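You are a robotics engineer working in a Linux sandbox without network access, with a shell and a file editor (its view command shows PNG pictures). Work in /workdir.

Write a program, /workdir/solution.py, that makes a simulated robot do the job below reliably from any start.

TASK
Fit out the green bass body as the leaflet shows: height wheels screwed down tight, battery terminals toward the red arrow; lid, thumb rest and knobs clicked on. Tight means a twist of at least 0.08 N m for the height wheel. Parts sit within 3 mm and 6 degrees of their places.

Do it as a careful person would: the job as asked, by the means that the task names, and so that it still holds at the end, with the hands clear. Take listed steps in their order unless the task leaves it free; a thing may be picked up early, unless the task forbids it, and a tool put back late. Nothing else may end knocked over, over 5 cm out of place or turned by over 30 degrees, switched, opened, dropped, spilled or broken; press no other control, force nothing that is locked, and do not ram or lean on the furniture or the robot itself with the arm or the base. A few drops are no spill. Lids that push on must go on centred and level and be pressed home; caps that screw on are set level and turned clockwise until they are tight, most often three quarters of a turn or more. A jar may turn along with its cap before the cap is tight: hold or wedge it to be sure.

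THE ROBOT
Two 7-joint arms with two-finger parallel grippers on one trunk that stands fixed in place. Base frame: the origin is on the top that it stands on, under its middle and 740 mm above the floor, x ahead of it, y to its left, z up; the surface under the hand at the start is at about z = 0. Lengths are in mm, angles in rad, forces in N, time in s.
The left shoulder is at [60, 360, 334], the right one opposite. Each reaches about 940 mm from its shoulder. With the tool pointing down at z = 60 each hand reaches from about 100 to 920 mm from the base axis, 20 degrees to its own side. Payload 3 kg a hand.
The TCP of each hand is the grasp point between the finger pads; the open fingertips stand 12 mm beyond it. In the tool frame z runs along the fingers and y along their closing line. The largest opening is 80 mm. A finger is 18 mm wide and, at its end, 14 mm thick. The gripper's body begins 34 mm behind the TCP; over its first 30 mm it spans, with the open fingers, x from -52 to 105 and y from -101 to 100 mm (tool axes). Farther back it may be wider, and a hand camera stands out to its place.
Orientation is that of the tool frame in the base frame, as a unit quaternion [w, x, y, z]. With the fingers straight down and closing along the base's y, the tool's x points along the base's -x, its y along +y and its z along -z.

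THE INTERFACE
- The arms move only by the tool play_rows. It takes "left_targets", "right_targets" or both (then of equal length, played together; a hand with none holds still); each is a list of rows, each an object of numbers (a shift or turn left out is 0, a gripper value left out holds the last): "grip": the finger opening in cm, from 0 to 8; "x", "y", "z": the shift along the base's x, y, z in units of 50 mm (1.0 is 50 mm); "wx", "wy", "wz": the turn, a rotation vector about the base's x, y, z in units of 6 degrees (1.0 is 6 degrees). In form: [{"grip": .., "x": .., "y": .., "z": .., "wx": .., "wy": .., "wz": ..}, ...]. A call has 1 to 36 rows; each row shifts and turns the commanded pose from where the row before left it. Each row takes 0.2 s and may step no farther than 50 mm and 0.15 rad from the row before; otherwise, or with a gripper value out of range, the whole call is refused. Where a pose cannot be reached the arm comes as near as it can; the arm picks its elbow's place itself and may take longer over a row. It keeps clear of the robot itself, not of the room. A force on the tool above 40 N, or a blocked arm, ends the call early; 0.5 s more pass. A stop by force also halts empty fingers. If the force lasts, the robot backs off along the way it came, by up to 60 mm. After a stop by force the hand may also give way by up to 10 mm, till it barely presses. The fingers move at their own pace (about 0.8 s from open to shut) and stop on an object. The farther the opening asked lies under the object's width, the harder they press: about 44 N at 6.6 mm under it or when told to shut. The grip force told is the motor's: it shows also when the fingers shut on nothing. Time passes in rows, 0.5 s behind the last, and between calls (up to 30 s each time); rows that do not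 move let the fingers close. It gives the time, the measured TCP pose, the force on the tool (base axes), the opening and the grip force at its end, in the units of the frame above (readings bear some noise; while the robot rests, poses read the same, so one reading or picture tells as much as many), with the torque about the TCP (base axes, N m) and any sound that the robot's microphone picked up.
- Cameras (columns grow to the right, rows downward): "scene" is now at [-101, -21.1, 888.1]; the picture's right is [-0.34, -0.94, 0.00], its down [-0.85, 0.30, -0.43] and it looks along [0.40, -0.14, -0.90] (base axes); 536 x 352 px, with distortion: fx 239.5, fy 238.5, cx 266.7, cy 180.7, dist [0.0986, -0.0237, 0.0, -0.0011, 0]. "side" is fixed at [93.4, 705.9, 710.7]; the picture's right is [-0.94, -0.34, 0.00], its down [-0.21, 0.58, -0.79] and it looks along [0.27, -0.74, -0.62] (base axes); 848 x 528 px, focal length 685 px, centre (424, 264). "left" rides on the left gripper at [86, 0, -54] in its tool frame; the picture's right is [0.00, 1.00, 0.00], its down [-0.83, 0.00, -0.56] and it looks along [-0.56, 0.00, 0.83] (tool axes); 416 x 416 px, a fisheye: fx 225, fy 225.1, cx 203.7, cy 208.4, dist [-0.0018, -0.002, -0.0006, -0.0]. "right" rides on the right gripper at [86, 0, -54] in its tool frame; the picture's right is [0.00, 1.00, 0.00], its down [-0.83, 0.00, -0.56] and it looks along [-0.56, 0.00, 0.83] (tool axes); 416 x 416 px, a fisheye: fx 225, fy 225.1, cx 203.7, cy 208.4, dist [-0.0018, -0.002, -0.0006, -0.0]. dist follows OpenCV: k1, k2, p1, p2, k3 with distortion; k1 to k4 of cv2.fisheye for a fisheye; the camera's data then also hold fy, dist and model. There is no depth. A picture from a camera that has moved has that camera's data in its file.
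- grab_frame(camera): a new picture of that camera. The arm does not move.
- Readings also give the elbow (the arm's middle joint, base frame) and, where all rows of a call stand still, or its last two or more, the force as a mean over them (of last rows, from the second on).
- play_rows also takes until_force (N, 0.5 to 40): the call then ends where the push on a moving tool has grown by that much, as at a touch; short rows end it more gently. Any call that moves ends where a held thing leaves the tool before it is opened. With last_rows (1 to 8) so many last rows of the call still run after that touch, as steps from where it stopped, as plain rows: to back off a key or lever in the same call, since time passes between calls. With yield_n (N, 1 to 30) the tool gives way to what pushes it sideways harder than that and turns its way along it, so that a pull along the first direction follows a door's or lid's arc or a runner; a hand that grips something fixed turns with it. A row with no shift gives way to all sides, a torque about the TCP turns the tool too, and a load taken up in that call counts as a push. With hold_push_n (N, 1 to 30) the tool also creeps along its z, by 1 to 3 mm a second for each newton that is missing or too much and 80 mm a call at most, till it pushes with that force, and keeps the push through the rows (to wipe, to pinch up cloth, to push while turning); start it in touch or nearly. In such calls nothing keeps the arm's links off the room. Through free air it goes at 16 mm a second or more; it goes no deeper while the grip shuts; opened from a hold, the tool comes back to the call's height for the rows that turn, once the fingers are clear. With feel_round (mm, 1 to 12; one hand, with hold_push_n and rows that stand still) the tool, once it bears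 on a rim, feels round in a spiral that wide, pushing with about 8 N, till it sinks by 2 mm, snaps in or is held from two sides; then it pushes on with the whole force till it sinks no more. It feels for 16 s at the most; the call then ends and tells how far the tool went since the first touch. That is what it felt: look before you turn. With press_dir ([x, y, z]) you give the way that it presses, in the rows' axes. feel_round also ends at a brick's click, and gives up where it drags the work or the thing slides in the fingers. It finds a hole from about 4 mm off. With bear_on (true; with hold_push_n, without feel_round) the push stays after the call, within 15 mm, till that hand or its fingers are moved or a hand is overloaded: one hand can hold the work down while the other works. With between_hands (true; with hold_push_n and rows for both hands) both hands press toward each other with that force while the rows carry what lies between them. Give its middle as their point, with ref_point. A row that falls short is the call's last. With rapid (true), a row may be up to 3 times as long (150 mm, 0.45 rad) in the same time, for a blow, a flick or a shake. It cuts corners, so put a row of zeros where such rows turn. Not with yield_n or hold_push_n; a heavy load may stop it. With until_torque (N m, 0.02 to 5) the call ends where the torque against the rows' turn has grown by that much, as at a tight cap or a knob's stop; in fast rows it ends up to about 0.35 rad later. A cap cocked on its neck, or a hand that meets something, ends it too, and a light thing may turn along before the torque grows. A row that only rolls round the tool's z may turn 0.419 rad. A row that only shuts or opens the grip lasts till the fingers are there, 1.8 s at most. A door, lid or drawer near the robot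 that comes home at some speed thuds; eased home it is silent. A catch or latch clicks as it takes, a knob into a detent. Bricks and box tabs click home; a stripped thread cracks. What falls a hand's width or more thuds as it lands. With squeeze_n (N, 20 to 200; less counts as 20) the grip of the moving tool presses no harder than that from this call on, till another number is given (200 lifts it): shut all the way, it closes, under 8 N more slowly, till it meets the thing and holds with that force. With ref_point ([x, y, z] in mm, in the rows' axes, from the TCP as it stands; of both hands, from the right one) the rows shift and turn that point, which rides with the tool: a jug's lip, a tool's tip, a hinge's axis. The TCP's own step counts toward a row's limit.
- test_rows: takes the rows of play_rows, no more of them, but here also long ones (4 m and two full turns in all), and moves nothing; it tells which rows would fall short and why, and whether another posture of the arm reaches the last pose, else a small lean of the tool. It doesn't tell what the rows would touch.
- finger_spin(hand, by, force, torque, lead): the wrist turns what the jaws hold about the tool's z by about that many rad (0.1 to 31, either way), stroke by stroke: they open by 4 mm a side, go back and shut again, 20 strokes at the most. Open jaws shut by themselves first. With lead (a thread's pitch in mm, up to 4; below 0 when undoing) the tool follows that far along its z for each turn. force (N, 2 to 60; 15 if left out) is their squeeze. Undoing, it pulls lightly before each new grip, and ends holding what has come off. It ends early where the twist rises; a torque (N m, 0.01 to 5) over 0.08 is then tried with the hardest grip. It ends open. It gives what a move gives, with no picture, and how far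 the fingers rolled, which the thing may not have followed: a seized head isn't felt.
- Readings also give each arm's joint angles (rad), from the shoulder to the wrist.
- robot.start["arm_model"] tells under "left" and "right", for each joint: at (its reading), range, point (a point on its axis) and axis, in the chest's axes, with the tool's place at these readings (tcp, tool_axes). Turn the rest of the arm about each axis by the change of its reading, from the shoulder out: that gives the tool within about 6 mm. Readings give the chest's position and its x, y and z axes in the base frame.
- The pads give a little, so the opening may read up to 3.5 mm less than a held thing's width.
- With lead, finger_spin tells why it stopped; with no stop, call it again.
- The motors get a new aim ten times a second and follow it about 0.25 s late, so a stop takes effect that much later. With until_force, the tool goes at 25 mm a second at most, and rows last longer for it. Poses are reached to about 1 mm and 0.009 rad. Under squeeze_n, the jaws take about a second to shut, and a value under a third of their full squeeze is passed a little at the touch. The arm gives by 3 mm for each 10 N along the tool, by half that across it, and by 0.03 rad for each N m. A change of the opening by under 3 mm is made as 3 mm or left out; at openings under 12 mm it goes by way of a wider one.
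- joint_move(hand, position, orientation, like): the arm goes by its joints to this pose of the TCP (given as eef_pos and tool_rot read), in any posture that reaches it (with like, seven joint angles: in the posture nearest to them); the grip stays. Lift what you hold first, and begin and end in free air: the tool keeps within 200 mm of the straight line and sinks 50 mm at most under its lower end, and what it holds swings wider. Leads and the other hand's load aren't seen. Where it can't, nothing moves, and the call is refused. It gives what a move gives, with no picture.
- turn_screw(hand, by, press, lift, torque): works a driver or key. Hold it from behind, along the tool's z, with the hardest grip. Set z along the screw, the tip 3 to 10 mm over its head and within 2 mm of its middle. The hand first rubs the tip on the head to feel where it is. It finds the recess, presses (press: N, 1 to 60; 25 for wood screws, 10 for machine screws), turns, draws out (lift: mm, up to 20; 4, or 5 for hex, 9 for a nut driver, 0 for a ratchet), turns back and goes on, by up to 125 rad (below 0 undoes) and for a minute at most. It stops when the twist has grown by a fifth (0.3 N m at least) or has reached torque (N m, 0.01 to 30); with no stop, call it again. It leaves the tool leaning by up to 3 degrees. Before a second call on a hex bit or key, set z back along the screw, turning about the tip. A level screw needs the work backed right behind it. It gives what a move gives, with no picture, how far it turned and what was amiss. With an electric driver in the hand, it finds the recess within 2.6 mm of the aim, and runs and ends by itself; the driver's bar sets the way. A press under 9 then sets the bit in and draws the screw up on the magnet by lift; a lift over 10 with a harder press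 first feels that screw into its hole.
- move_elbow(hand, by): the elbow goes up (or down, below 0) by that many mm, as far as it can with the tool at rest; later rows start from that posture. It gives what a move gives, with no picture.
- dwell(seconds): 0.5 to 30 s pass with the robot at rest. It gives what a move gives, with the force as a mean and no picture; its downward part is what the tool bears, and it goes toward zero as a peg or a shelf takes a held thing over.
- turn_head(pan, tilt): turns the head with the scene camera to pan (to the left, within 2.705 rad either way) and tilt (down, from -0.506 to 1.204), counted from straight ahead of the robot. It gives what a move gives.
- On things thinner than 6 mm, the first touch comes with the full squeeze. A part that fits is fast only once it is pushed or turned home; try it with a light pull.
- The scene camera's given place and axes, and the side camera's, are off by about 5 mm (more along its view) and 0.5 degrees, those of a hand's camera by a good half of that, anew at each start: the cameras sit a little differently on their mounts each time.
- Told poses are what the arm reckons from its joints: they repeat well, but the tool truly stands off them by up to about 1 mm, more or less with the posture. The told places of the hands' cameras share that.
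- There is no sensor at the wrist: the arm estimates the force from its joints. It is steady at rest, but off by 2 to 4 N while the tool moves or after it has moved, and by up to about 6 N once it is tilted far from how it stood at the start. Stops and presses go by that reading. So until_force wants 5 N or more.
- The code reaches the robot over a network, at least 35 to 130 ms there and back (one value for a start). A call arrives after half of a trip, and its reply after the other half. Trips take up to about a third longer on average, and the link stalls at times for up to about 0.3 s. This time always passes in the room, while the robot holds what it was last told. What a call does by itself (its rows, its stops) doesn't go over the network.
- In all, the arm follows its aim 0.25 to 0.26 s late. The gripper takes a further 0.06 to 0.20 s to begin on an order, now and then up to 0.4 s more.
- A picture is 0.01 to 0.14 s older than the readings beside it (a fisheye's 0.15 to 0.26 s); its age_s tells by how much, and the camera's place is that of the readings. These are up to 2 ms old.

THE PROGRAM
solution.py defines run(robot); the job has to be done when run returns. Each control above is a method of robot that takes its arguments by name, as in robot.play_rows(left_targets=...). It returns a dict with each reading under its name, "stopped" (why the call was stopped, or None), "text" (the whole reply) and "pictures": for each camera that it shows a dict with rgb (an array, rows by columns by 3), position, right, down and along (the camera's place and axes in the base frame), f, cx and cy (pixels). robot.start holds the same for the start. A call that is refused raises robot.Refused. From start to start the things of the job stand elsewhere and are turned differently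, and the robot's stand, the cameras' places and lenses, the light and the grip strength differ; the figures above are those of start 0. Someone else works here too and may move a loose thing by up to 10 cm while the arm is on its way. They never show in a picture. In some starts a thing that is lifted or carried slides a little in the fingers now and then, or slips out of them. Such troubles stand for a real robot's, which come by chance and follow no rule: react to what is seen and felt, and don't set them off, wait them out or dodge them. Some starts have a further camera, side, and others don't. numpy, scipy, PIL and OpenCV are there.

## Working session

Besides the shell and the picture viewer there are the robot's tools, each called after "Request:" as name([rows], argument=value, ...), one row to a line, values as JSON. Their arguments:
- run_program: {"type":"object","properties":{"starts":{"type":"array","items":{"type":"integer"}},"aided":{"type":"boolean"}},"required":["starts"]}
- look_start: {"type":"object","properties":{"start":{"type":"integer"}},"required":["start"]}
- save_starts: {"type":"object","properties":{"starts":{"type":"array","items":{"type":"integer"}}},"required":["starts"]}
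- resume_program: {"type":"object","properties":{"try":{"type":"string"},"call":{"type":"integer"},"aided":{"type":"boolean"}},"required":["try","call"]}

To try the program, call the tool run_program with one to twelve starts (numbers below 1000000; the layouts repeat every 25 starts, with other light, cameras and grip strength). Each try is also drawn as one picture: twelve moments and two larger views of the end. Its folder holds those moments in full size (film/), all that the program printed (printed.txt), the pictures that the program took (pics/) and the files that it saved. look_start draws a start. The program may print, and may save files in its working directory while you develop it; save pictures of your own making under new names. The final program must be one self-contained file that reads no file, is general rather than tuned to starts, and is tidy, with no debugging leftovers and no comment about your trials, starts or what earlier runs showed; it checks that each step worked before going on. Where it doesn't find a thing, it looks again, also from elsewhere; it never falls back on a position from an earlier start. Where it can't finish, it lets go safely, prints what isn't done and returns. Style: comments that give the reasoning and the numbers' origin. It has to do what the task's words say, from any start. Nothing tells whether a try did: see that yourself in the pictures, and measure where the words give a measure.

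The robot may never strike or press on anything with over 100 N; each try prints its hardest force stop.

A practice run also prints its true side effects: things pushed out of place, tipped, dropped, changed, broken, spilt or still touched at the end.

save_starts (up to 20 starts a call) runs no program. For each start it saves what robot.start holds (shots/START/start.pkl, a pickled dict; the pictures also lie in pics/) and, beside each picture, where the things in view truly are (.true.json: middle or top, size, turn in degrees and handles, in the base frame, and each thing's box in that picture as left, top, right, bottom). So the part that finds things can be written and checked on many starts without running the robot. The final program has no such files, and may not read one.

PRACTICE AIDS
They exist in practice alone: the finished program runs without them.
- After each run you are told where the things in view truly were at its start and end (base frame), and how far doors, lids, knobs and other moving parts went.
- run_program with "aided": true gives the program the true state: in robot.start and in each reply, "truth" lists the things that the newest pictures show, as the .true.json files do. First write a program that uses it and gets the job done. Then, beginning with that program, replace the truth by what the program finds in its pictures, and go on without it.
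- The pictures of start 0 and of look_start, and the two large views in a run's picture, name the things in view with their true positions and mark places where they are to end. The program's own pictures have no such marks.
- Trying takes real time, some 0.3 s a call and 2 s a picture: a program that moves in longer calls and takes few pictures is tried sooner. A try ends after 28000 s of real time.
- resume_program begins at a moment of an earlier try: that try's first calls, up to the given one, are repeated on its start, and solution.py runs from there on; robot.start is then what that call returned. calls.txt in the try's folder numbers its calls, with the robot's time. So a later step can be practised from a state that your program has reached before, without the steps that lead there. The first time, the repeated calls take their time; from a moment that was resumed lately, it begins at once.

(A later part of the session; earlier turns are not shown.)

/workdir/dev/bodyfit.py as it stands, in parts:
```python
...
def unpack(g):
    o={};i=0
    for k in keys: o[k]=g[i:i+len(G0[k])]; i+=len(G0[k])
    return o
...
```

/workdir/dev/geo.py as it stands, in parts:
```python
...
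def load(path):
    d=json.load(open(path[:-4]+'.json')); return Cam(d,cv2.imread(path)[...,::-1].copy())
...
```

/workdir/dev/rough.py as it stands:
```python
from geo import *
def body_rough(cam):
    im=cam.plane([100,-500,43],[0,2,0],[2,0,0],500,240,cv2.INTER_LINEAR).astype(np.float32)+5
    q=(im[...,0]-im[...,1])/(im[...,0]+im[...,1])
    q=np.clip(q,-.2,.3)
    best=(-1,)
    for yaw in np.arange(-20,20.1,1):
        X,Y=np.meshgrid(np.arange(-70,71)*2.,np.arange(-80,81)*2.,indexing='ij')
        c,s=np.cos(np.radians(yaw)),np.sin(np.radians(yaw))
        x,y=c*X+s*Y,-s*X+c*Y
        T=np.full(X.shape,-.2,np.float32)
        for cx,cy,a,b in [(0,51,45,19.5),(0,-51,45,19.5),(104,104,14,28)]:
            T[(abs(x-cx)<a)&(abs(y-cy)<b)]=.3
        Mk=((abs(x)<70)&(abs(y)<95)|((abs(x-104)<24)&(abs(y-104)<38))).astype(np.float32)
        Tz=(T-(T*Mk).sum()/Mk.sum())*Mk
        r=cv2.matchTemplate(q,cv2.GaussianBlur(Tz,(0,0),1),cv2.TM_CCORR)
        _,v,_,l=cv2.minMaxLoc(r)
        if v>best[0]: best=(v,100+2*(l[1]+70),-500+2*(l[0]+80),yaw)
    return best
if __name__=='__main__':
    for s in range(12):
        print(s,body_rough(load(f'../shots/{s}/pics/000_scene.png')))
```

```bash
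cd /workdir; cat dev/geo.py dev/edge.py dev/bodyfit.py; cat solution.py
```

```text
import numpy as np, cv2, json, pickle
class Cam:
    def __init__(s,d,rgb=None):
        s.p=np.array(d['position'],float)
        R=np.array([d['right'],d['down'],d['along']],float)
        u,_,vt=np.linalg.svd(R); s.R=u@vt
        s.fx=d['f']; s.fy=d.get('fy',d['f']); s.cx=d['cx']; s.cy=d['cy']
        s.dist=np.array(d.get('dist',[0]*5),float); s.model=d.get('model','pin')
        s.rgb=d.get('rgb',rgb)
    def project(s,P):
        P=np.asarray(P,float); c=(P-s.p)@s.R.T
        x,y,z=c[...,0],c[...,1],c[...,2]
        if s.model=='fisheye':
            r=np.hypot(x,y)+1e-12; t=np.arctan2(r,z); t2=t*t; k=s.dist
            td=t*(1+t2*(k[0]+t2*(k[1]+t2*(k[2]+t2*k[3]))))
            a,b=x*td/r,y*td/r
        else:
            a,b=x/z,y/z; r2=a*a+b*b; k1,k2,p1,p2,k3=s.dist
            g=1+r2*(k1+r2*(k2+r2*k3))
            a,b=a*g+2*p1*a*b+p2*(r2+2*a*a), b*g+p1*(r2+2*b*b)+2*p2*a*b
        return np.stack([a*s.fx+s.cx,b*s.fy+s.cy],-1)
    def ray(s,uv):
        uv=np.asarray(uv,float); a=(uv[...,0]-s.cx)/s.fx; b=(uv[...,1]-s.cy)/s.fy
        if s.model=='fisheye':
            td=np.hypot(a,b)+1e-12; t=td.copy(); k=s.dist
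            for _ in range(6):
                t2=t*t; t=td/(1+t2*(k[0]+t2*(k[1]+t2*(k[2]+t2*k[3]))))
            c=np.stack([a/td*np.sin(t),b/td*np.sin(t),np.cos(t)],-1)
        else:
            x,y=a.copy(),b.copy(); k1,k2,p1,p2,k3=s.dist
            for _ in range(20):
                r2=x*x+y*y; g=1+r2*(k1+r2*(k2+r2*k3))
                x,y=(a-2*p1*x*y-p2*(r2+2*x*x))/g,(b-p1*(r2+2*y*y)-2*p2*x*y)/g
            c=np.stack([x,y,np.ones_like(x)],-1); c/=np.linalg.norm(c,axis=-1,keepdims=True)
        return c@s.R
    def hit(s,uv,z):
        d=s.ray(uv); return s.p+d*((z-s.p[2])/d[...,2])[...,None]
    def plane(s,o,ex,ey,w,h,interp=cv2.INTER_CUBIC):
        j,i=np.meshgrid(np.arange(w),np.arange(h))
        P=np.asarray(o,float)+j[...,None]*np.asarray(ex,float)+i[...,None]*np.asarray(ey,float)
        uv=s.project(P).astype(np.float32)
        return cv2.remap(s.rgb,uv[...,0],uv[...,1],interp)
def load(path):
    d=json.load(open(path[:-4]+'.json')); return Cam(d,cv2.imread(path)[...,::-1].copy())
def tri(cams,uvs):
    A=np.zeros((3,3));b=np.zeros(3)
    for c,uv in zip(cams,uvs):
        d=c.ray(np.array(uv,float)); M=np.eye(3)-np.outer(d,d); A+=M; b+=M@c.p
    return np.linalg.solve(A,b)
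def save(p,im): cv2.imwrite(p,np.ascontiguousarray(im[...,::-1]) if im.ndim==3 else im)
import numpy as np, cv2, copy
from scipy.spatial.transform import Rotation as Rot
from geo import *
def ring(cx,cy,a,b,r,step=2.0):
    """points and outward normals of a rounded rectangle a x b"""
    P=[];N=[]
    hx,hy=a/2-r,b/2-r
    for k,(sx,sy) in enumerate([(1,1),(-1,1),(-1,-1),(1,-1)]):
        n=int(round(np.pi/2*r/step*1.5)) if r>1.2 else 0
        for t in (np.arange(n)+.5)/max(n,1):
            an=(k+t)*np.pi/2; d=np.array([np.cos(an),np.sin(an)])
            P.append(np.array([sx*hx,sy*hy])+r*d); N.append(d)
        an=(k+1)*np.pi/2; d=np.round([np.cos(an),np.sin(an)]); L=2*(hx if k%2==0 else hy)
        m=L-(2 if r<=1.2 else 0); n=int(round(m/step))
        for t in ((np.arange(n)+.5)/max(n,1)-.5)*m:
            P.append(d*[a/2,b/2]+t*np.array([-d[1],d[0]])); N.append(d)
    return np.array(P)+[cx,cy],np.array(N)
def lift(P,z): return np.c_[P,np.full(len(P),z)]
def find_edges(img,uv,n,reach,signed,sigma=None):
    t=np.arange(-reach-1.5,reach+1.51,.5)
    tan=np.stack([-n[:,1],n[:,0]],1)
    prof=0
    for o in (-.8,0,.8):
        g=(uv+o*tan)[:,None]+t[None,:,None]*n[:,None]
        prof=prof+cv2.remap(img,g[...,0].astype(np.float32),g[...,1].astype(np.float32),cv2.INTER_CUBIC)/3
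    d=(prof[:,3:]+prof[:,2:-1]-prof[:,1:-2]-prof[:,:-3])/2; tt=(t[3:]+t[:-3])/2
    d=d if signed else (np.linalg.norm(d,axis=-1) if d.ndim==3 else abs(d))
    peak=(d[:,1:-1]>=d[:,2:])&(d[:,1:-1]>d[:,:-2])
    sc=d[:,1:-1]*peak*np.exp(-.5*(tt[1:-1]/(sigma or reach*.7))**2)
    k=sc.argmax(1)+1; i=np.arange(len(uv))
    a,b,c=d[i,k-1],d[i,k],d[i,k+1]
    off=tt[k]+.5*.5*(a-c)/np.minimum(a-2*b+c,-1e-6)
    return off,np.where(sc.max(1)>0,b,0)
def moved(cam,x):
    c=copy.copy(cam); c.p=cam.p+x[:3]@cam.R; c.R=Rot.from_rotvec(x[3:6]).as_matrix().T@cam.R
    return c
from edge import *
import pickle,sys
np.set_printoptions(precision=2,suppress=True,linewidth=170)
G0=dict(c1=[0,51,90,39,3.],c2=[0,-51,90,39,3.],bat=[104,104,28,56,2.],neck=[0,-147,61,70,2.],
 p1=[45,121,5,23],p2=[-45,121,5,23],s1=[40,178,7,16],s2=[-40,178,7,16],t1=[79,19,5,8],t2=[79,-21,5,8],
 k1=[-98,159,6,13],k2=[-120.5,116,6,13],k3=[-116.5,67.5,6,13],k4=[-95.5,24.5,6,13],arrow=[104,68,57,6])
keys=list(G0); g0=np.concatenate([G0[k] for k in keys]).astype(float)
def unpack(g):
    o={};i=0
    for k in keys: o[k]=g[i:i+len(G0[k])]; i+=len(G0[k])
    return o
RING={k:ring(0,0,*G0[k][2:5],2.5) for k in keys[:4]}
def model(g,eye):
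    G=unpack(g); P=[];N=[];ID=[]
    for j,k in enumerate(keys):
        v=G[k]
        if j<4:
            p,n=RING[k]; a0,b0,r0=G0[k][2:5]
            core=(p-r0*n)/[a0/2-r0,b0/2-r0]
            p=core*[v[2]/2-v[4],v[3]/2-v[4]]+v[4]*n+v[:2]
            if k=='neck': m=RING[k][0][:,1]>-15; p,n=p[m],n[m]
            p,n=lift(p,0),lift(n,0)
        elif k=='arrow':
            c=np.array([[v[0]-v[3],v[1]],[v[0],v[2]],[v[0]+v[3],v[1]]]); p=[];n=[]
            for a in range(3):
                d=c[(a+1)%3]-c[a]
                for t in (.3,.5,.7): p.append(c[a]+t*d); n.append(np.array([d[1],-d[0]])/np.hypot(*d))
            p,n=lift(np.array(p),0.),lift(np.array(n),0)
        else:
            e=eye[:2]-G0[k][:2]; az=np.arctan2(e[1],e[0]); D=np.hypot(*e); r=v[2]/2
            p=[];n=[]
            for a in az+np.pi+np.radians([-70,-35,0,35,70]):
                d=np.array([np.cos(a),np.sin(a),0]); p.append([v[0],v[1],v[3]]+r*d); n.append(d)
            if D>.35*eye[2]:
                for sg in(1,-1):
                    a=az+sg*np.arccos(3/D); d=np.array([np.cos(a),np.sin(a),0])
                    for z in np.arange(9 if k[0]=='k' else 2,G0[k][3]-.9,1.5): p.append([v[0],v[1],z]+r*d); n.append(d+[0,0,9])
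                if k[0]!='k':
                    for a in az+np.radians([-45,0,45]):
                        d=np.array([np.cos(a),np.sin(a),0]); p.append([v[0],v[1],0]+r*d); n.append(d)
            p,n=np.array(p),np.array(n)
        P.append(p);N.append(n);ID+= [j]*len(p)
    P,N=np.vstack(P),np.vstack(N); vert=N[:,2]>5; N[:,2]=0
    T=np.c_[-N[:,1],N[:,0],0*N[:,0]]; T[vert]=[0,0,1]
    return P,T,N,np.array(ID)
def body_R(b): return Rot.from_rotvec([0,0,b[3]]).as_matrix()
runs=[('005_start1',[332,-128,45,0.]),('005_start2',[380,78,45,0.])]
views=[]
for ri,(f,b) in enumerate(runs):
    for h,tag,st,p in pickle.load(open(f'../runs/{f}/log.pkl','rb')):
        if tag=='body':
            c=Cam(p); im=c.rgb.astype(np.float32); c.img=im[...,1]-im[...,0]; c.run=ri; c.st=st; c.h=h; views.append(c)
ng=len(g0); nv=len(views)
x=np.r_[g0,np.concatenate([np.r_[b,np.zeros(6)] for _,b in runs]),np.zeros(6*nv)]; x0=x.copy()
sig=np.r_[np.full(ng,3.),np.tile([20,20,3,.05,5,5,5,.01,.01,.01],2),np.tile([.3,.3,.3,.0007,.0007,.0007],nv)]
def proj(x,i,eye,full=False):
    c=views[i]; b=x[ng+10*c.run:ng+10*c.run+10]; d=x[ng+20+6*i:][:6]
    cc=moved(moved(c,b[4:]),d); P,T,N,ID=model(x[:ng],eye); R=body_R(b); W=P@R.T+b[:3]
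    uv=cc.project(W)
    if not full: return uv
    t=cc.project(W+.1*T@R.T)-uv; t/=np.linalg.norm(t,axis=1)[:,None]; n=np.c_[-t[:,1],t[:,0]]
    n*=np.sign(((cc.project(W+.1*N@R.T)-uv)*n).sum(1))[:,None]
    return uv,n,ID
if __name__=='__main__':
  for it,reach in enumerate([14,12,8,6,4,3,3,2,2,2]):
    s=sig.copy()
    if it<3: s[:ng]=.01
    s[[0,1]]=s[[0,1]]; H=np.diag(1/s**2); gvec=(x0-x)/s**2; res=[]
    for (i,j,w) in [(0,5,1),(1,6,1)]:
        J=np.zeros(len(x)); J[i]=J[j]=1; H+=np.outer(J,J)*1e4; gvec-=J*1e4*(x[i]+x[j])
    J=np.zeros(len(x)); J[0]=1; H+=np.outer(J,J)*1e4; gvec-=J*1e4*x[0]
    for i,c in enumerate(views):
        b=x[ng+10*c.run:]; eye=body_R(b).T@(c.p-b[:3])
        uv,n,ID=proj(x,i,eye,True)
        ok=(np.hypot(uv[:,0]-c.cx,uv[:,1]-c.cy)<215)&(uv.min(1)>8)&(uv.max(1)<408)&((uv[:,1]<255)|((abs(uv[:,0]-c.cx)<70)&(uv[:,1]<335)))
        off,st=find_edges(c.img,uv,n,reach,True)
        k=max(reach*.6,1.0)
        w=ok*np.clip(st/5,0,1)**2*np.clip(1-(off/k/1.3)**2,0,1)**2/.35**2
        idx=list(range(ng))+list(range(ng+10*c.run,ng+10*c.run+10))+list(range(ng+20+6*i,ng+26+6*i))
        J=np.zeros((len(uv),len(idx)))
        for a,j in enumerate(idx):
            if it<3 and j<ng: continue
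            y=x.copy(); y[j]+=1e-4; J[:,a]=((proj(y,i,eye)-uv)*n).sum(1)/1e-4
        H[np.ix_(idx,idx)]+=J.T@(J*w[:,None]); gvec[idx]+=J.T@(w*off); res+=list(off[w>.5])
    x=x+np.linalg.solve(H,gvec); print(it,len(res),np.std(res).round(3))
  for k,v in unpack(x[:ng]).items(): print(k,v)
  for r in range(2): b=x[ng+10*r:][:10]; print(b[:3],np.degrees(b[3]),b[4:7],np.degrees(b[7:]))
  D=x[ng+20:].reshape(-1,6)
  for c,d in zip(views,D): print(c.run,c.p.round(0),d[:3]@c.R,np.degrees(d[3:]@c.R))
  np.save('bodyfit.npy',x)
  out=[]
  for i in (6,7,9,10,15,20):
    c=views[i]; b=x[ng+10*c.run:]; uv=proj(x,i,body_R(b).T@(c.p-b[:3])); im=cv2.resize(c.rgb,None,fx=3,fy=3,interpolation=cv2.INTER_CUBIC)
    for u in uv: cv2.circle(im,(int(u[0]*3+1.5),int(u[1]*3+1.5)),1,(255,0,255),-1)
    out.append(im[100:800,250:950][::-1,::-1])
  save('/tmp/a.png',np.vstack([np.hstack(out[:3]),np.hstack(out[3:])]))
import sys,os,time,pickle
sys.path.insert(0,'/workdir/dev')
import numpy as np
from mot import *
from rough import *
np.set_printoptions(suppress=True,linewidth=150)
def run(robot):
    m=M(robot); log=[]
    def pic(h,tag):
        r=m.pic(h); log.append((h,tag,{k:v for k,v in m.st.items() if k!='pictures'},r['pictures'][h]))
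    jm(m,'right',[420,-300,330],ori()); print(m.st['text'])
    for c,t in [([450,480,220],[640,290,100]),([620,520,250],[640,290,100]),([400,330,250],[620,290,120])]:
        p,R=aim(np.array(c,float),t)
        if jm(m,'left',p,R): pic('left','leaflet')
    jm(m,'left',[420,450,300],ori())
    # look at the post and the other base
    for c,t in [([330,230,260],[0,0,100]),([250,300,300],[0,0,200])]:
        p,R=aim(np.array(c,float),t)
        if jm(m,'left',p,R): pic('left','post')
    jm(m,'left',[420,330,300],ori())
    # gripper seen from the other hand
    jm(m,'right',[400,-120,200],ori(0))
    for c in ([400,160,290],[300,130,330]):
        p,R=aim(np.array(c,float),[400,-120,230])
        if jm(m,'left',p,R): pic('left','grip')
    p,R=aim(np.array([400,160,290.]),[400,-120,230]); jm(m,'left',p,R)
    jm(m,'right',[400,-120,200],ori(90)); pic('left','grip')
    jm(m,'left',[420,450,300],ori())
    for c,t in [([450,-330,250],[640,-150,100]),([560,-330,200],[760,-540,0])]:
        p,R=aim(np.array(c,float),t)
        if jm(m,'right',p,R): pic('right','leaflet')
    # walls by touch
    jm(m,'right',[450,-380,200],ori(0),)
    s=m.go('right',[450,-430,200],ori(0))
    s=m.go('right',[450,-470,200],ori(0),step=1.5,until_force=6); print('side wall',s['right_eef_pos'],s['right_wrist_force'])
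    m.go('right',[450,-380,200],ori(0))
    jm(m,'right',[600,-330,200],ori(90),)
    s=m.go('right',[640,-330,200],ori(90))
    s=m.go('right',[720,-330,200],ori(90),step=1.5,until_force=6); print('back wall',s['right_eef_pos'],s['right_wrist_force'])
    m.go('right',[600,-330,200],ori(90))
    jm(m,'right',[400,-330,200],ori(0))
    # flipped wrist near the base
    for r in (240,200,170,150,130):
        for yaw in (180,90):
            p=np.array([60+r,-360,70.])
            if jm(m,'right',p,ori(yaw)):
                print(robot.test_rows(right_targets=m.rows('right',p-[0,0,56],ori(yaw),step=10))['text'])
    pickle.dump(log,open('log.pkl','wb'))
```

```bash
cd /workdir; cat dev/mot.py; cat shots/1/*.true.json 2>/dev/null | head -80; ls shots/1 shots/1/pics runs/004_start1 runs/004_start1/pics; head -40 runs/006_start2/printed.txt
```

```text
import numpy as np
from scipy.spatial.transform import Rotation as Rot
def qR(q): return Rot.from_quat([q[1],q[2],q[3],q[0]])
DOWN=Rot.from_matrix(np.diag([-1.,1,-1]))
def ori(yaw=0,pitch=0,roll=0):
    return Rot.from_euler('z',yaw,degrees=True)*Rot.from_euler('y',-pitch,degrees=True)*Rot.from_euler('x',roll,degrees=True)*DOWN
class M:
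    def __init__(s,robot):
        s.r=robot; s.st=robot.start
    def pos(s,h): return np.array(s.st[h+'_eef_pos'],float)
    def rot(s,h): return qR(s.st[h+'_tool_rot'])
    def rows(s,h,p,R,step=40,grip=None,astep=0.14):
        d=np.array(p,float)-s.pos(h); w=(R*s.rot(h).inv()).as_rotvec() if R is not None else np.zeros(3)
        n=int(max(1,np.ceil(np.linalg.norm(d)/step),np.ceil(np.linalg.norm(w)/astep)))
        row=dict(zip(['x','y','z','wx','wy','wz'],[float(v) for v in list(d/n/50)+list(w/n/np.radians(6))]))
        if grip is not None: row['grip']=grip/10
        return [dict(row) for _ in range(n)]
    def play(s,h,rows,**k):
        for i in range(0,len(rows),36):
            s.st=s.r.play_rows(**{h+'_targets':rows[i:i+36]},**k)
            if s.st['stopped']: print('STOP',s.st['stopped']); break
        return s.st
    def go(s,h,p,R=None,step=40,grip=None,**k):
        return s.play(h,s.rows(h,p,R,step,grip),**k)
    def camgo(s,h,c,R):
        return s.go(h,np.array(c)-R.apply([86,0,-54]),R)
    def pic(s,h):
        r=s.r.grab_frame(camera=h); return r
from kin import ik,fk,QMIN,QMAX
def best(h,p,R):
    Q=ik(h,np.array(p,float),R.as_matrix(),360)
    if not len(Q): return None
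    mg=np.minimum(Q-QMIN,QMAX-Q)
    c=Q[:,2]**2+.2*Q[:,4]**2+(np.maximum(0,.12-mg)**2).sum(1)*200+.05*Q[:,0]**2
    return Q[c.argmin()]
def jm(m,h,p,R,q=None):
    if q is None: q=best(h,p,R)
    if q is None: print('no ik',p); return False
    x=R.as_quat(); t=m.st['time_s']; q0=np.array(m.st[h+'_joint angles'])
    try:
        m.st=m.r.joint_move(hand=h,position=[float(v) for v in p],orientation=[float(x[3]),float(x[0]),float(x[1]),float(x[2])],like=[float(v) for v in q])
    except m.r.Refused as e:
        print('refused',p,q.round(2),e); return False
    print(h,'dt',round(m.st['time_s']-t,1),'dq',abs(q-q0).max().round(2),'err',(m.pos(h)-p).round(1),q.round(2),(np.array(m.st[h+'_joint angles'])-q).round(2),m.st['stopped'])
    return True
def aim(c,t,roll=0):
    """tool pose whose camera at c looks at t"""
    d=np.array(t,float)-c; yaw=np.degrees(np.arctan2(d[1],d[0])); el=np.degrees(np.arctan2(np.hypot(d[0],d[1]),-d[2]))
    R=ori(yaw,el-20); return np.array(c)-R.apply([86,0,-54]),R
runs/004_start1:
calls.txt
film
film.png
pics
printed.txt
solution.py

runs/004_start1/pics:
000_left.json
000_left.png
000_right.json
000_right.png
000_scene.json
000_scene.png
000_side.json
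000_side.png
003_left.json
003_left.png
006_left.json
006_left.png
009_left.json
009_left.png
013_left.json
013_left.png
015_left.json
015_left.png
018_left.json
018_left.png
020_left.json
020_left.png
023_left.json
023_left.png
026_left.json
026_left.png
030_left.json
030_left.png
035_left.json
035_left.png
041_left.json
041_left.png
047_left.json
047_left.png
053_left.json
053_left.png
059_left.json
059_left.png
065_left.json
065_left.png
071_left.json
071_left.png
081_right.json
081_right.png
084_right.json
084_right.png
088_right.json
088_right.png
090_right.json
090_right.png
094_right.json
094_right.png
096_right.json
096_right.png
098_right.json
098_right.png

shots/1:
pics
start.pkl

shots/1/pics:
000_left.json
000_left.png
000_left.true.json
000_right.json
000_right.png
000_right.true.json
000_scene.json
000_scene.png
000_scene.true.json
000_side.json
000_side.png
000_side.true.json
right dt 2.3 dq 0.88 err [0.1 0.1 0. ] [ 0.15 -0.57  0.02  2.63  0.01  1.08  0.16] [-0.01  0.    0.01 -0.    0.    0.   -0.  ] None
time_s: 2.3
left_eef_pos: [424.6, 520.7, 336.4]
left_tool_rot: [-0.001, 0.0, 1.0, 0.0]
left_wrist_force: [-0.3, 0.0, 0.4]
left_wrist_torque: [-0.02, -0.04, -0.03]
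left_gripper_width: 80.0
left_grasp_force: 0.0
left_joint angles: [-0.492, -0.461, 0.073, 2.525, 0.035, 1.077, -0.443]
left_elbow: [4.0, 323.0, 653.8]
right_eef_pos: [420.1, -299.9, 330.0]
right_tool_rot: [-0.001, 0.0, 1.0, 0.0]
right_wrist_force: [-0.5, 0.2, 0.9]
right_wrist_torque: [0.05, 0.01, 0.02]
right_gripper_width: 80.0
right_grasp_force: 0.0
right_joint angles: [0.143, -0.569, 0.021, 2.628, 0.014, 1.082, 0.154]
right_elbow: [-40.0, -373.0, 645.2]
chest position: [-0.0, -0.1, 334.1]
chest axes: [[1.0, -0.0001, 0.0], [0.0001, 1.0, 0.0], [0.0, 0.0, 1.0]]
head pan, tilt: [0.155, 1.091]
left dt 3.0 dq 1.65 err [-0.2  0.4 -0.6] [-0.28 -0.19  0.04  2.63  1.31  0.7  -2.09] [ 0.04  0.   -0.05 -0.   -0.01 -0.    0.01] None
left dt 1.8 dq 0.63 err [-0.2  0.3 -0.1] [-0.31  0.23  0.04  2.    0.69  1.16 -2.13] [-0.   -0.    0.01  0.   -0.   -0.    0.  ] None
left dt 3.9 dq 2.35 err [-0.3  0.   0.5] [ 0.2  -0.31 -0.23  2.92 -0.43 -0.18  0.23] [ 0.03 -0.   -0.    0.01  0.1  -0.01 -0.07] None
left dt 2.4 dq 1.17 err [-0.3  0.2  0.3] [-0.24 -0.51 -0.    2.67 -0.    0.99 -0.24] [ 0.01 -0.   -0.01  0.   -0.01  0.    0.  ] None
left dt 3.7 dq 2.22 err [ 0.3  0.1 -0.4] [ 0.31 -0.55 -0.01  2.78  0.63  1.52 -2.46] [ 0.03  0.   -0.02  0.   -0.01 -0.01  0.01] None
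refused [190.38771666 228.46525999 340.51119163] [-0.24 -0.98  0.15  2.92  0.72  1.98 -2.46] it found no way there; nothing moved
left dt 4.2 dq 2.54 err [-0.1 -0.3 -0.1] [ 0.09 -0.55 -0.01  2.69 -0.01  1.    0.09] [-0.01  0.    0.01  0.    0.01 -0.   -0.01] None
right dt 1.5 dq 0.46 err [-0.3  0.3 -0.1] [ 0.6  -0.17  0.02  2.65  0.01  0.66  0.61] [-0.02  0.    0.02 -0.    0.    0.   -0.  ] None
left dt 3.5 dq 2.11 err [ 0.5 -0.1  0.1] [ 0.59 -0.43 -0.1   2.68  1.33  0.84 -2.02] [-0.    0.    0.   -0.   -0.   -0.    0.01] None
left dt 2.2 dq 1.04 err [ 0.   0.2 -0.3] [ 1.18 -0.69 -0.25  2.92  0.72  0.08 -0.98] [-0.   -0.    0.   -0.   -0.01  0.01  0.01] None
left dt 2.2 dq 1.06 err [ 0.  -0.2 -0.1] [ 0.59 -0.43 -0.1   2.68  1.33  0.84 -2.02] [-0.01  0.    0.    0.    0.    0.   -0.  ] None
right dt 2.9 dq 1.57 err [-0.5  0.3 -0.3] [ 0.6  -0.17  0.02  2.65  0.01  0.66 -0.96] [ 0.03  0.   -0.03 -0.   -0.01  0.01  0.01] None
left dt 3.2 dq 1.78 err [-0.4  0.1 -0.1] [-0.24 -0.51 -0.    2.67 -0.    0.99 -0.24] [ 0.    0.   -0.   -0.   -0.    0.    0.01] None
right dt 2.4 dq 1.27 err [-0.4  0.5  0.3] [ 0.35 -0.25 -0.11  2.66  1.27  0.32 -1.68] [ 0.02 -0.   -0.02  0.   -0.01 -0.    0.01] None
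right dt 5.4 dq 3.43 err [ 0.1 -0.4 -0. ] [-0.08  0.16  0.02  2.31 -1.15  0.45  1.76] [ 0.01 -0.   -0.01  0.   -0.01 -0.01  0.  ] None
right dt 3.2 dq 1.82 err [0.2 0.6 0.3] [-0.05 -0.25  0.    2.73  0.    0.66 -0.05] [ 0.01 -0.   -0.01 -0.   -0.01 -0.    0.01] None
STOP stopped in row 16 (right hand): the force on the tool changed by as much as was asked; the commanded pose now lies on the row's line, as far along as the tool got
side wall [449.9, -450.2, 198.9] [-1.1, 0.7, -0.6]
right dt 2.7 dq 1.47 err [0.2 0.1 0. ] [ 0.07  0.16 -0.02  2.24  0.    0.75 -1.52] [-0.01 -0.    0.01  0.    0.   -0.   -0.  ] None
```

View /workdir/start0/pics/000_side.png

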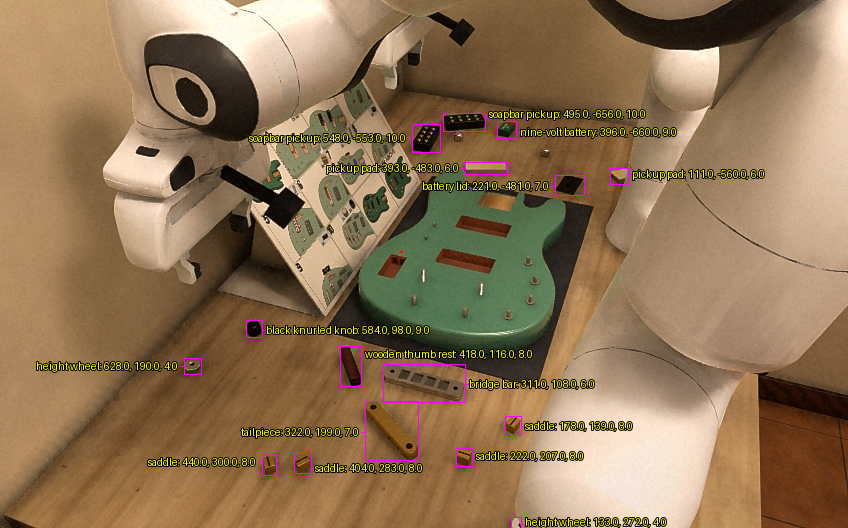

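```bash
cd /workdir; python3 -c "
import json
d=json.load(open('shots/1/pics/000_scene.true.json'))
print(type(d)); 
for t in (d if isinstance(d,list) else d.items()): print(t)
"
python3 -c "
import cv2,numpy as np
ids=['003_left','006_left','009_left','013_left','015_left','018_left','020_left','023_left','026_left','081_right','084_right','088_right','090_right','094_right','096_right','098_right']
ims=[cv2.imread(f'runs/004_start1/pics/{i}.png')[::-1,::-1] for i in ids]
cv2.imwrite('/tmp/a.png',np.vstack([np.hstack(ims[i:i+4]) for i in range(0,16,4)]))
"
```

```text
<class 'dict'>
('time_s', 0.0)
('things', [{'name': 'pickup pad', 'centre': [239.0, -439.0, 6.0], 'size': [32.0, 82.0, 11.0], 'yaw': -4.0, 'tilt': 0, 'foot_top_z': [0.0, 11.0], 'box': [361, 179, 387, 190]}, {'name': 'soapbar pickup', 'centre': [598.0, -404.0, 10.0], 'size': [38.0, 89.0, 20.0], 'yaw': -120.0, 'tilt': 0, 'foot_top_z': [0.0, 20.0], 'box': [329, 94, 345, 116]}, {'name': 'pickup pad', 'centre': [434.0, -517.0, 6.0], 'size': [32.0, 82.0, 11.0], 'yaw': -62.0, 'tilt': 0, 'foot_top_z': [0.0, 11.0], 'box': [366, 126, 389, 145]}, {'name': 'soapbar pickup', 'centre': [557.0, -544.0, 10.0], 'size': [38.0, 89.0, 20.0], 'yaw': 97.0, 'tilt': 0, 'foot_top_z': [0.0, 20.0], 'box': [364, 97, 385, 119]}, {'name': 'bridge bar', 'centre': [441.0, 179.0, 6.0], 'size': [26.0, 112.0, 11.0], 'yaw': 79.0, 'tilt': 0, 'foot_top_z': [0.0, 11.0], 'box': [186, 147, 198, 175]}, {'name': 'saddle', 'centre': [644.0, 250.0, 8.0], 'size': [16.0, 13.0, 15.0], 'yaw': -163.0, 'tilt': 0, 'foot_top_z': [0.0, 15.0]}, {'name': 'saddle', 'centre': [544.0, 142.0, 8.0], 'size': [16.0, 13.0, 15.0], 'yaw': 128.0, 'tilt': 0, 'foot_top_z': [0.0, 15.0], 'box': [197, 133, 203, 139]}, {'name': 'saddle', 'centre': [113.0, 83.0, 8.0], 'size': [16.0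, 13.0, 15.0], 'yaw': -119.0, 'tilt': 0, 'foot_top_z': [0.0, 15.0], 'box': [224, 242, 230, 248]}, {'name': 'saddle', 'centre': [369.0, 303.0, 8.0], 'size': [16.0, 13.0, 15.0], 'yaw': 109.0, 'tilt': 0, 'foot_top_z': [0.0, 15.0], 'box': [152, 180, 160, 186]}, {'name': 'tailpiece', 'centre': [226.0, 195.0, 7.0], 'size': [19.0, 98.0, 14.0], 'yaw': -86.0, 'tilt': 0, 'foot_top_z': [0.0, 14.0], 'box': [185, 202, 195, 232]}, {'name': 'nine-volt battery', 'centre': [143.0, -466.0, 9.0], 'size': [49.0, 26.0, 17.0], 'yaw': 141.0, 'tilt': 0, 'foot_top_z': [0.0, 17.0]}, {'name': 'height wheel', 'centre': [63.0, -55.0, 4.0], 'size': [22.0, 22.0, 8.0], 'yaw': 109.0, 'tilt': 0, 'foot_top_z': [0.0, 8.0], 'box': [270, 250, 277, 258]}, {'name': 'height wheel', 'centre': [317.0, 180.0, 4.0], 'size': [22.0, 22.0, 8.0], 'yaw': 73.0, 'tilt': 0, 'foot_top_z': [0.0, 8.0], 'box': [189, 189, 197, 195]}, {'name': 'battery lid', 'centre': [386.0, -410.0, 7.0], 'size': [66.0, 38.0, 14.0], 'yaw': 86.0, 'tilt': 0, 'foot_top_z': [0.0, 14.0], 'box': [343, 145, 363, 156]}, {'name': 'wooden thumb rest', 'centre': [455.0, 289.0, 8.0], 'size': [64.0, 15.0, 15.0], 'yaw': -75.0, 'tilt': 0, 'foot_top_z': [0.0, 15.0], 'box': [150, 156, 170, 167]}, {'name': 'black knurled knob', 'centre': [560.0, 315.0, 9.0], 'size': [21.0, 21.0, 18.0], 'yaw': 101.0, 'tilt': 0, 'foot_top_z': [0.0, 18.0], 'box': [149, 134, 156, 141]}])
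```

View /tmp/a.png

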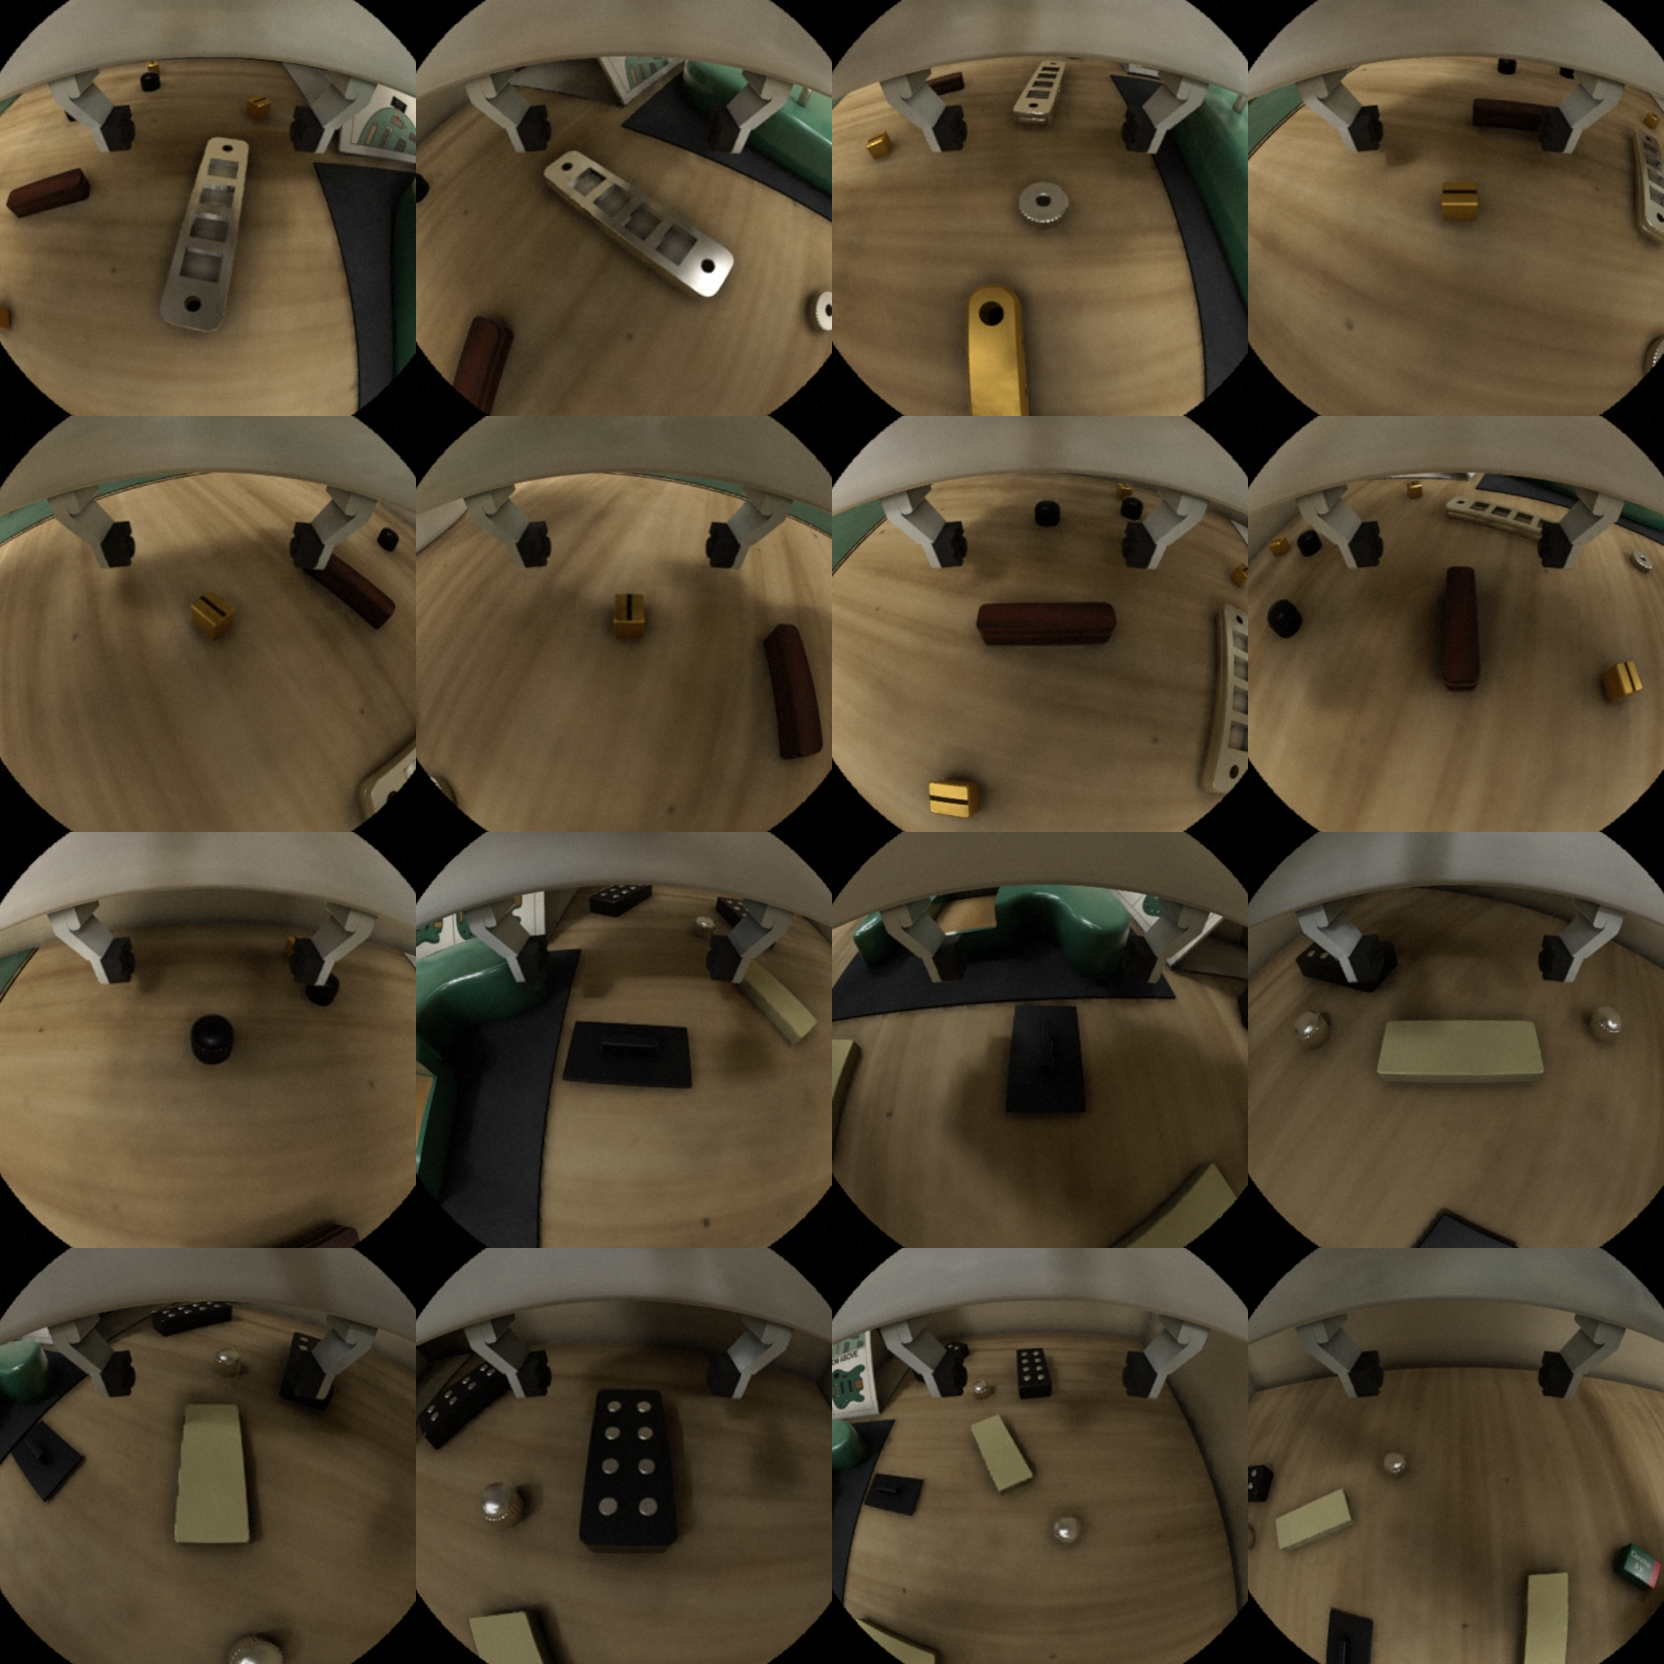

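```bash
cd /workdir/dev; python3 - <<'E'
import numpy as np,sys
sys.argv=['x']
np.set_printoptions(precision=2,suppress=True)
import bodyfit as b
x=np.load('bodyfit.npy')
for k,v in b.unpack(x[:b.ng]).items(): print(k,v)
import json,glob,collections
S=collections.defaultdict(set)
for f in glob.glob('../shots/*/pics/*.true.json'):
    for t in json.load(open(f))['things']: S[t['name']].add(tuple(t['size']))
print(dict(S))
E
python3 -c "
import cv2,numpy as np
ids=['030','035','041','047','053','059','065','071']
ims=[cv2.resize(cv2.imread(f'/workdir/runs/004_start1/pics/{i}_left.png')[230:380,40:380][::-1,::-1],None,fx=2.4,fy=2.4,interpolation=cv2.INTER_CUBIC) for i in ids]
cv2.imwrite('/tmp/a.png',np.vstack([np.hstack(ims[i:i+2]) for i in range(0,8,2)]))
"
```

```text
c1 [ 0.01 50.91 90.09 39.17  3.91]
c2 [ -0.01 -50.91  89.96  39.06   3.92]
bat [104.08 103.91  28.23  56.57   4.13]
neck [  -0.07 -146.14   60.58   70.35    4.61]
p1 [ 45.83 121.1    6.11  21.72]
p2 [-46.25 121.04   6.    22.06]
s1 [ 38.8  177.38   7.42  15.25]
s2 [-39.31 177.36   7.59  15.08]
t1 [77.74 19.06  4.27  7.84]
t2 [ 77.84 -21.     4.35   7.53]
k1 [-98.4  157.14   5.62  12.63]
k2 [-120.3   113.87    5.54   12.86]
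k3 [-116.43   67.19    5.85   12.66]
k4 [-95.34  24.     5.84  12.53]
arrow [104.14  68.1   56.73   6.07]
{'pickup pad': {(32.0, 82.0, 11.0)}, 'soapbar pickup': {(38.0, 89.0, 20.0)}, 'bridge bar': {(26.0, 112.0, 11.0)}, 'saddle': {(16.0, 13.0, 15.0)}, 'tailpiece': {(19.0, 98.0, 14.0)}, 'nine-volt battery': {(49.0, 26.0, 17.0)}, 'height wheel': {(22.0, 22.0, 8.0)}, 'battery lid': {(66.0, 38.0, 14.0)}, 'wooden thumb rest': {(64.0, 15.0, 15.0)}, 'black knurled knob': {(21.0, 21.0, 18.0)}}
```

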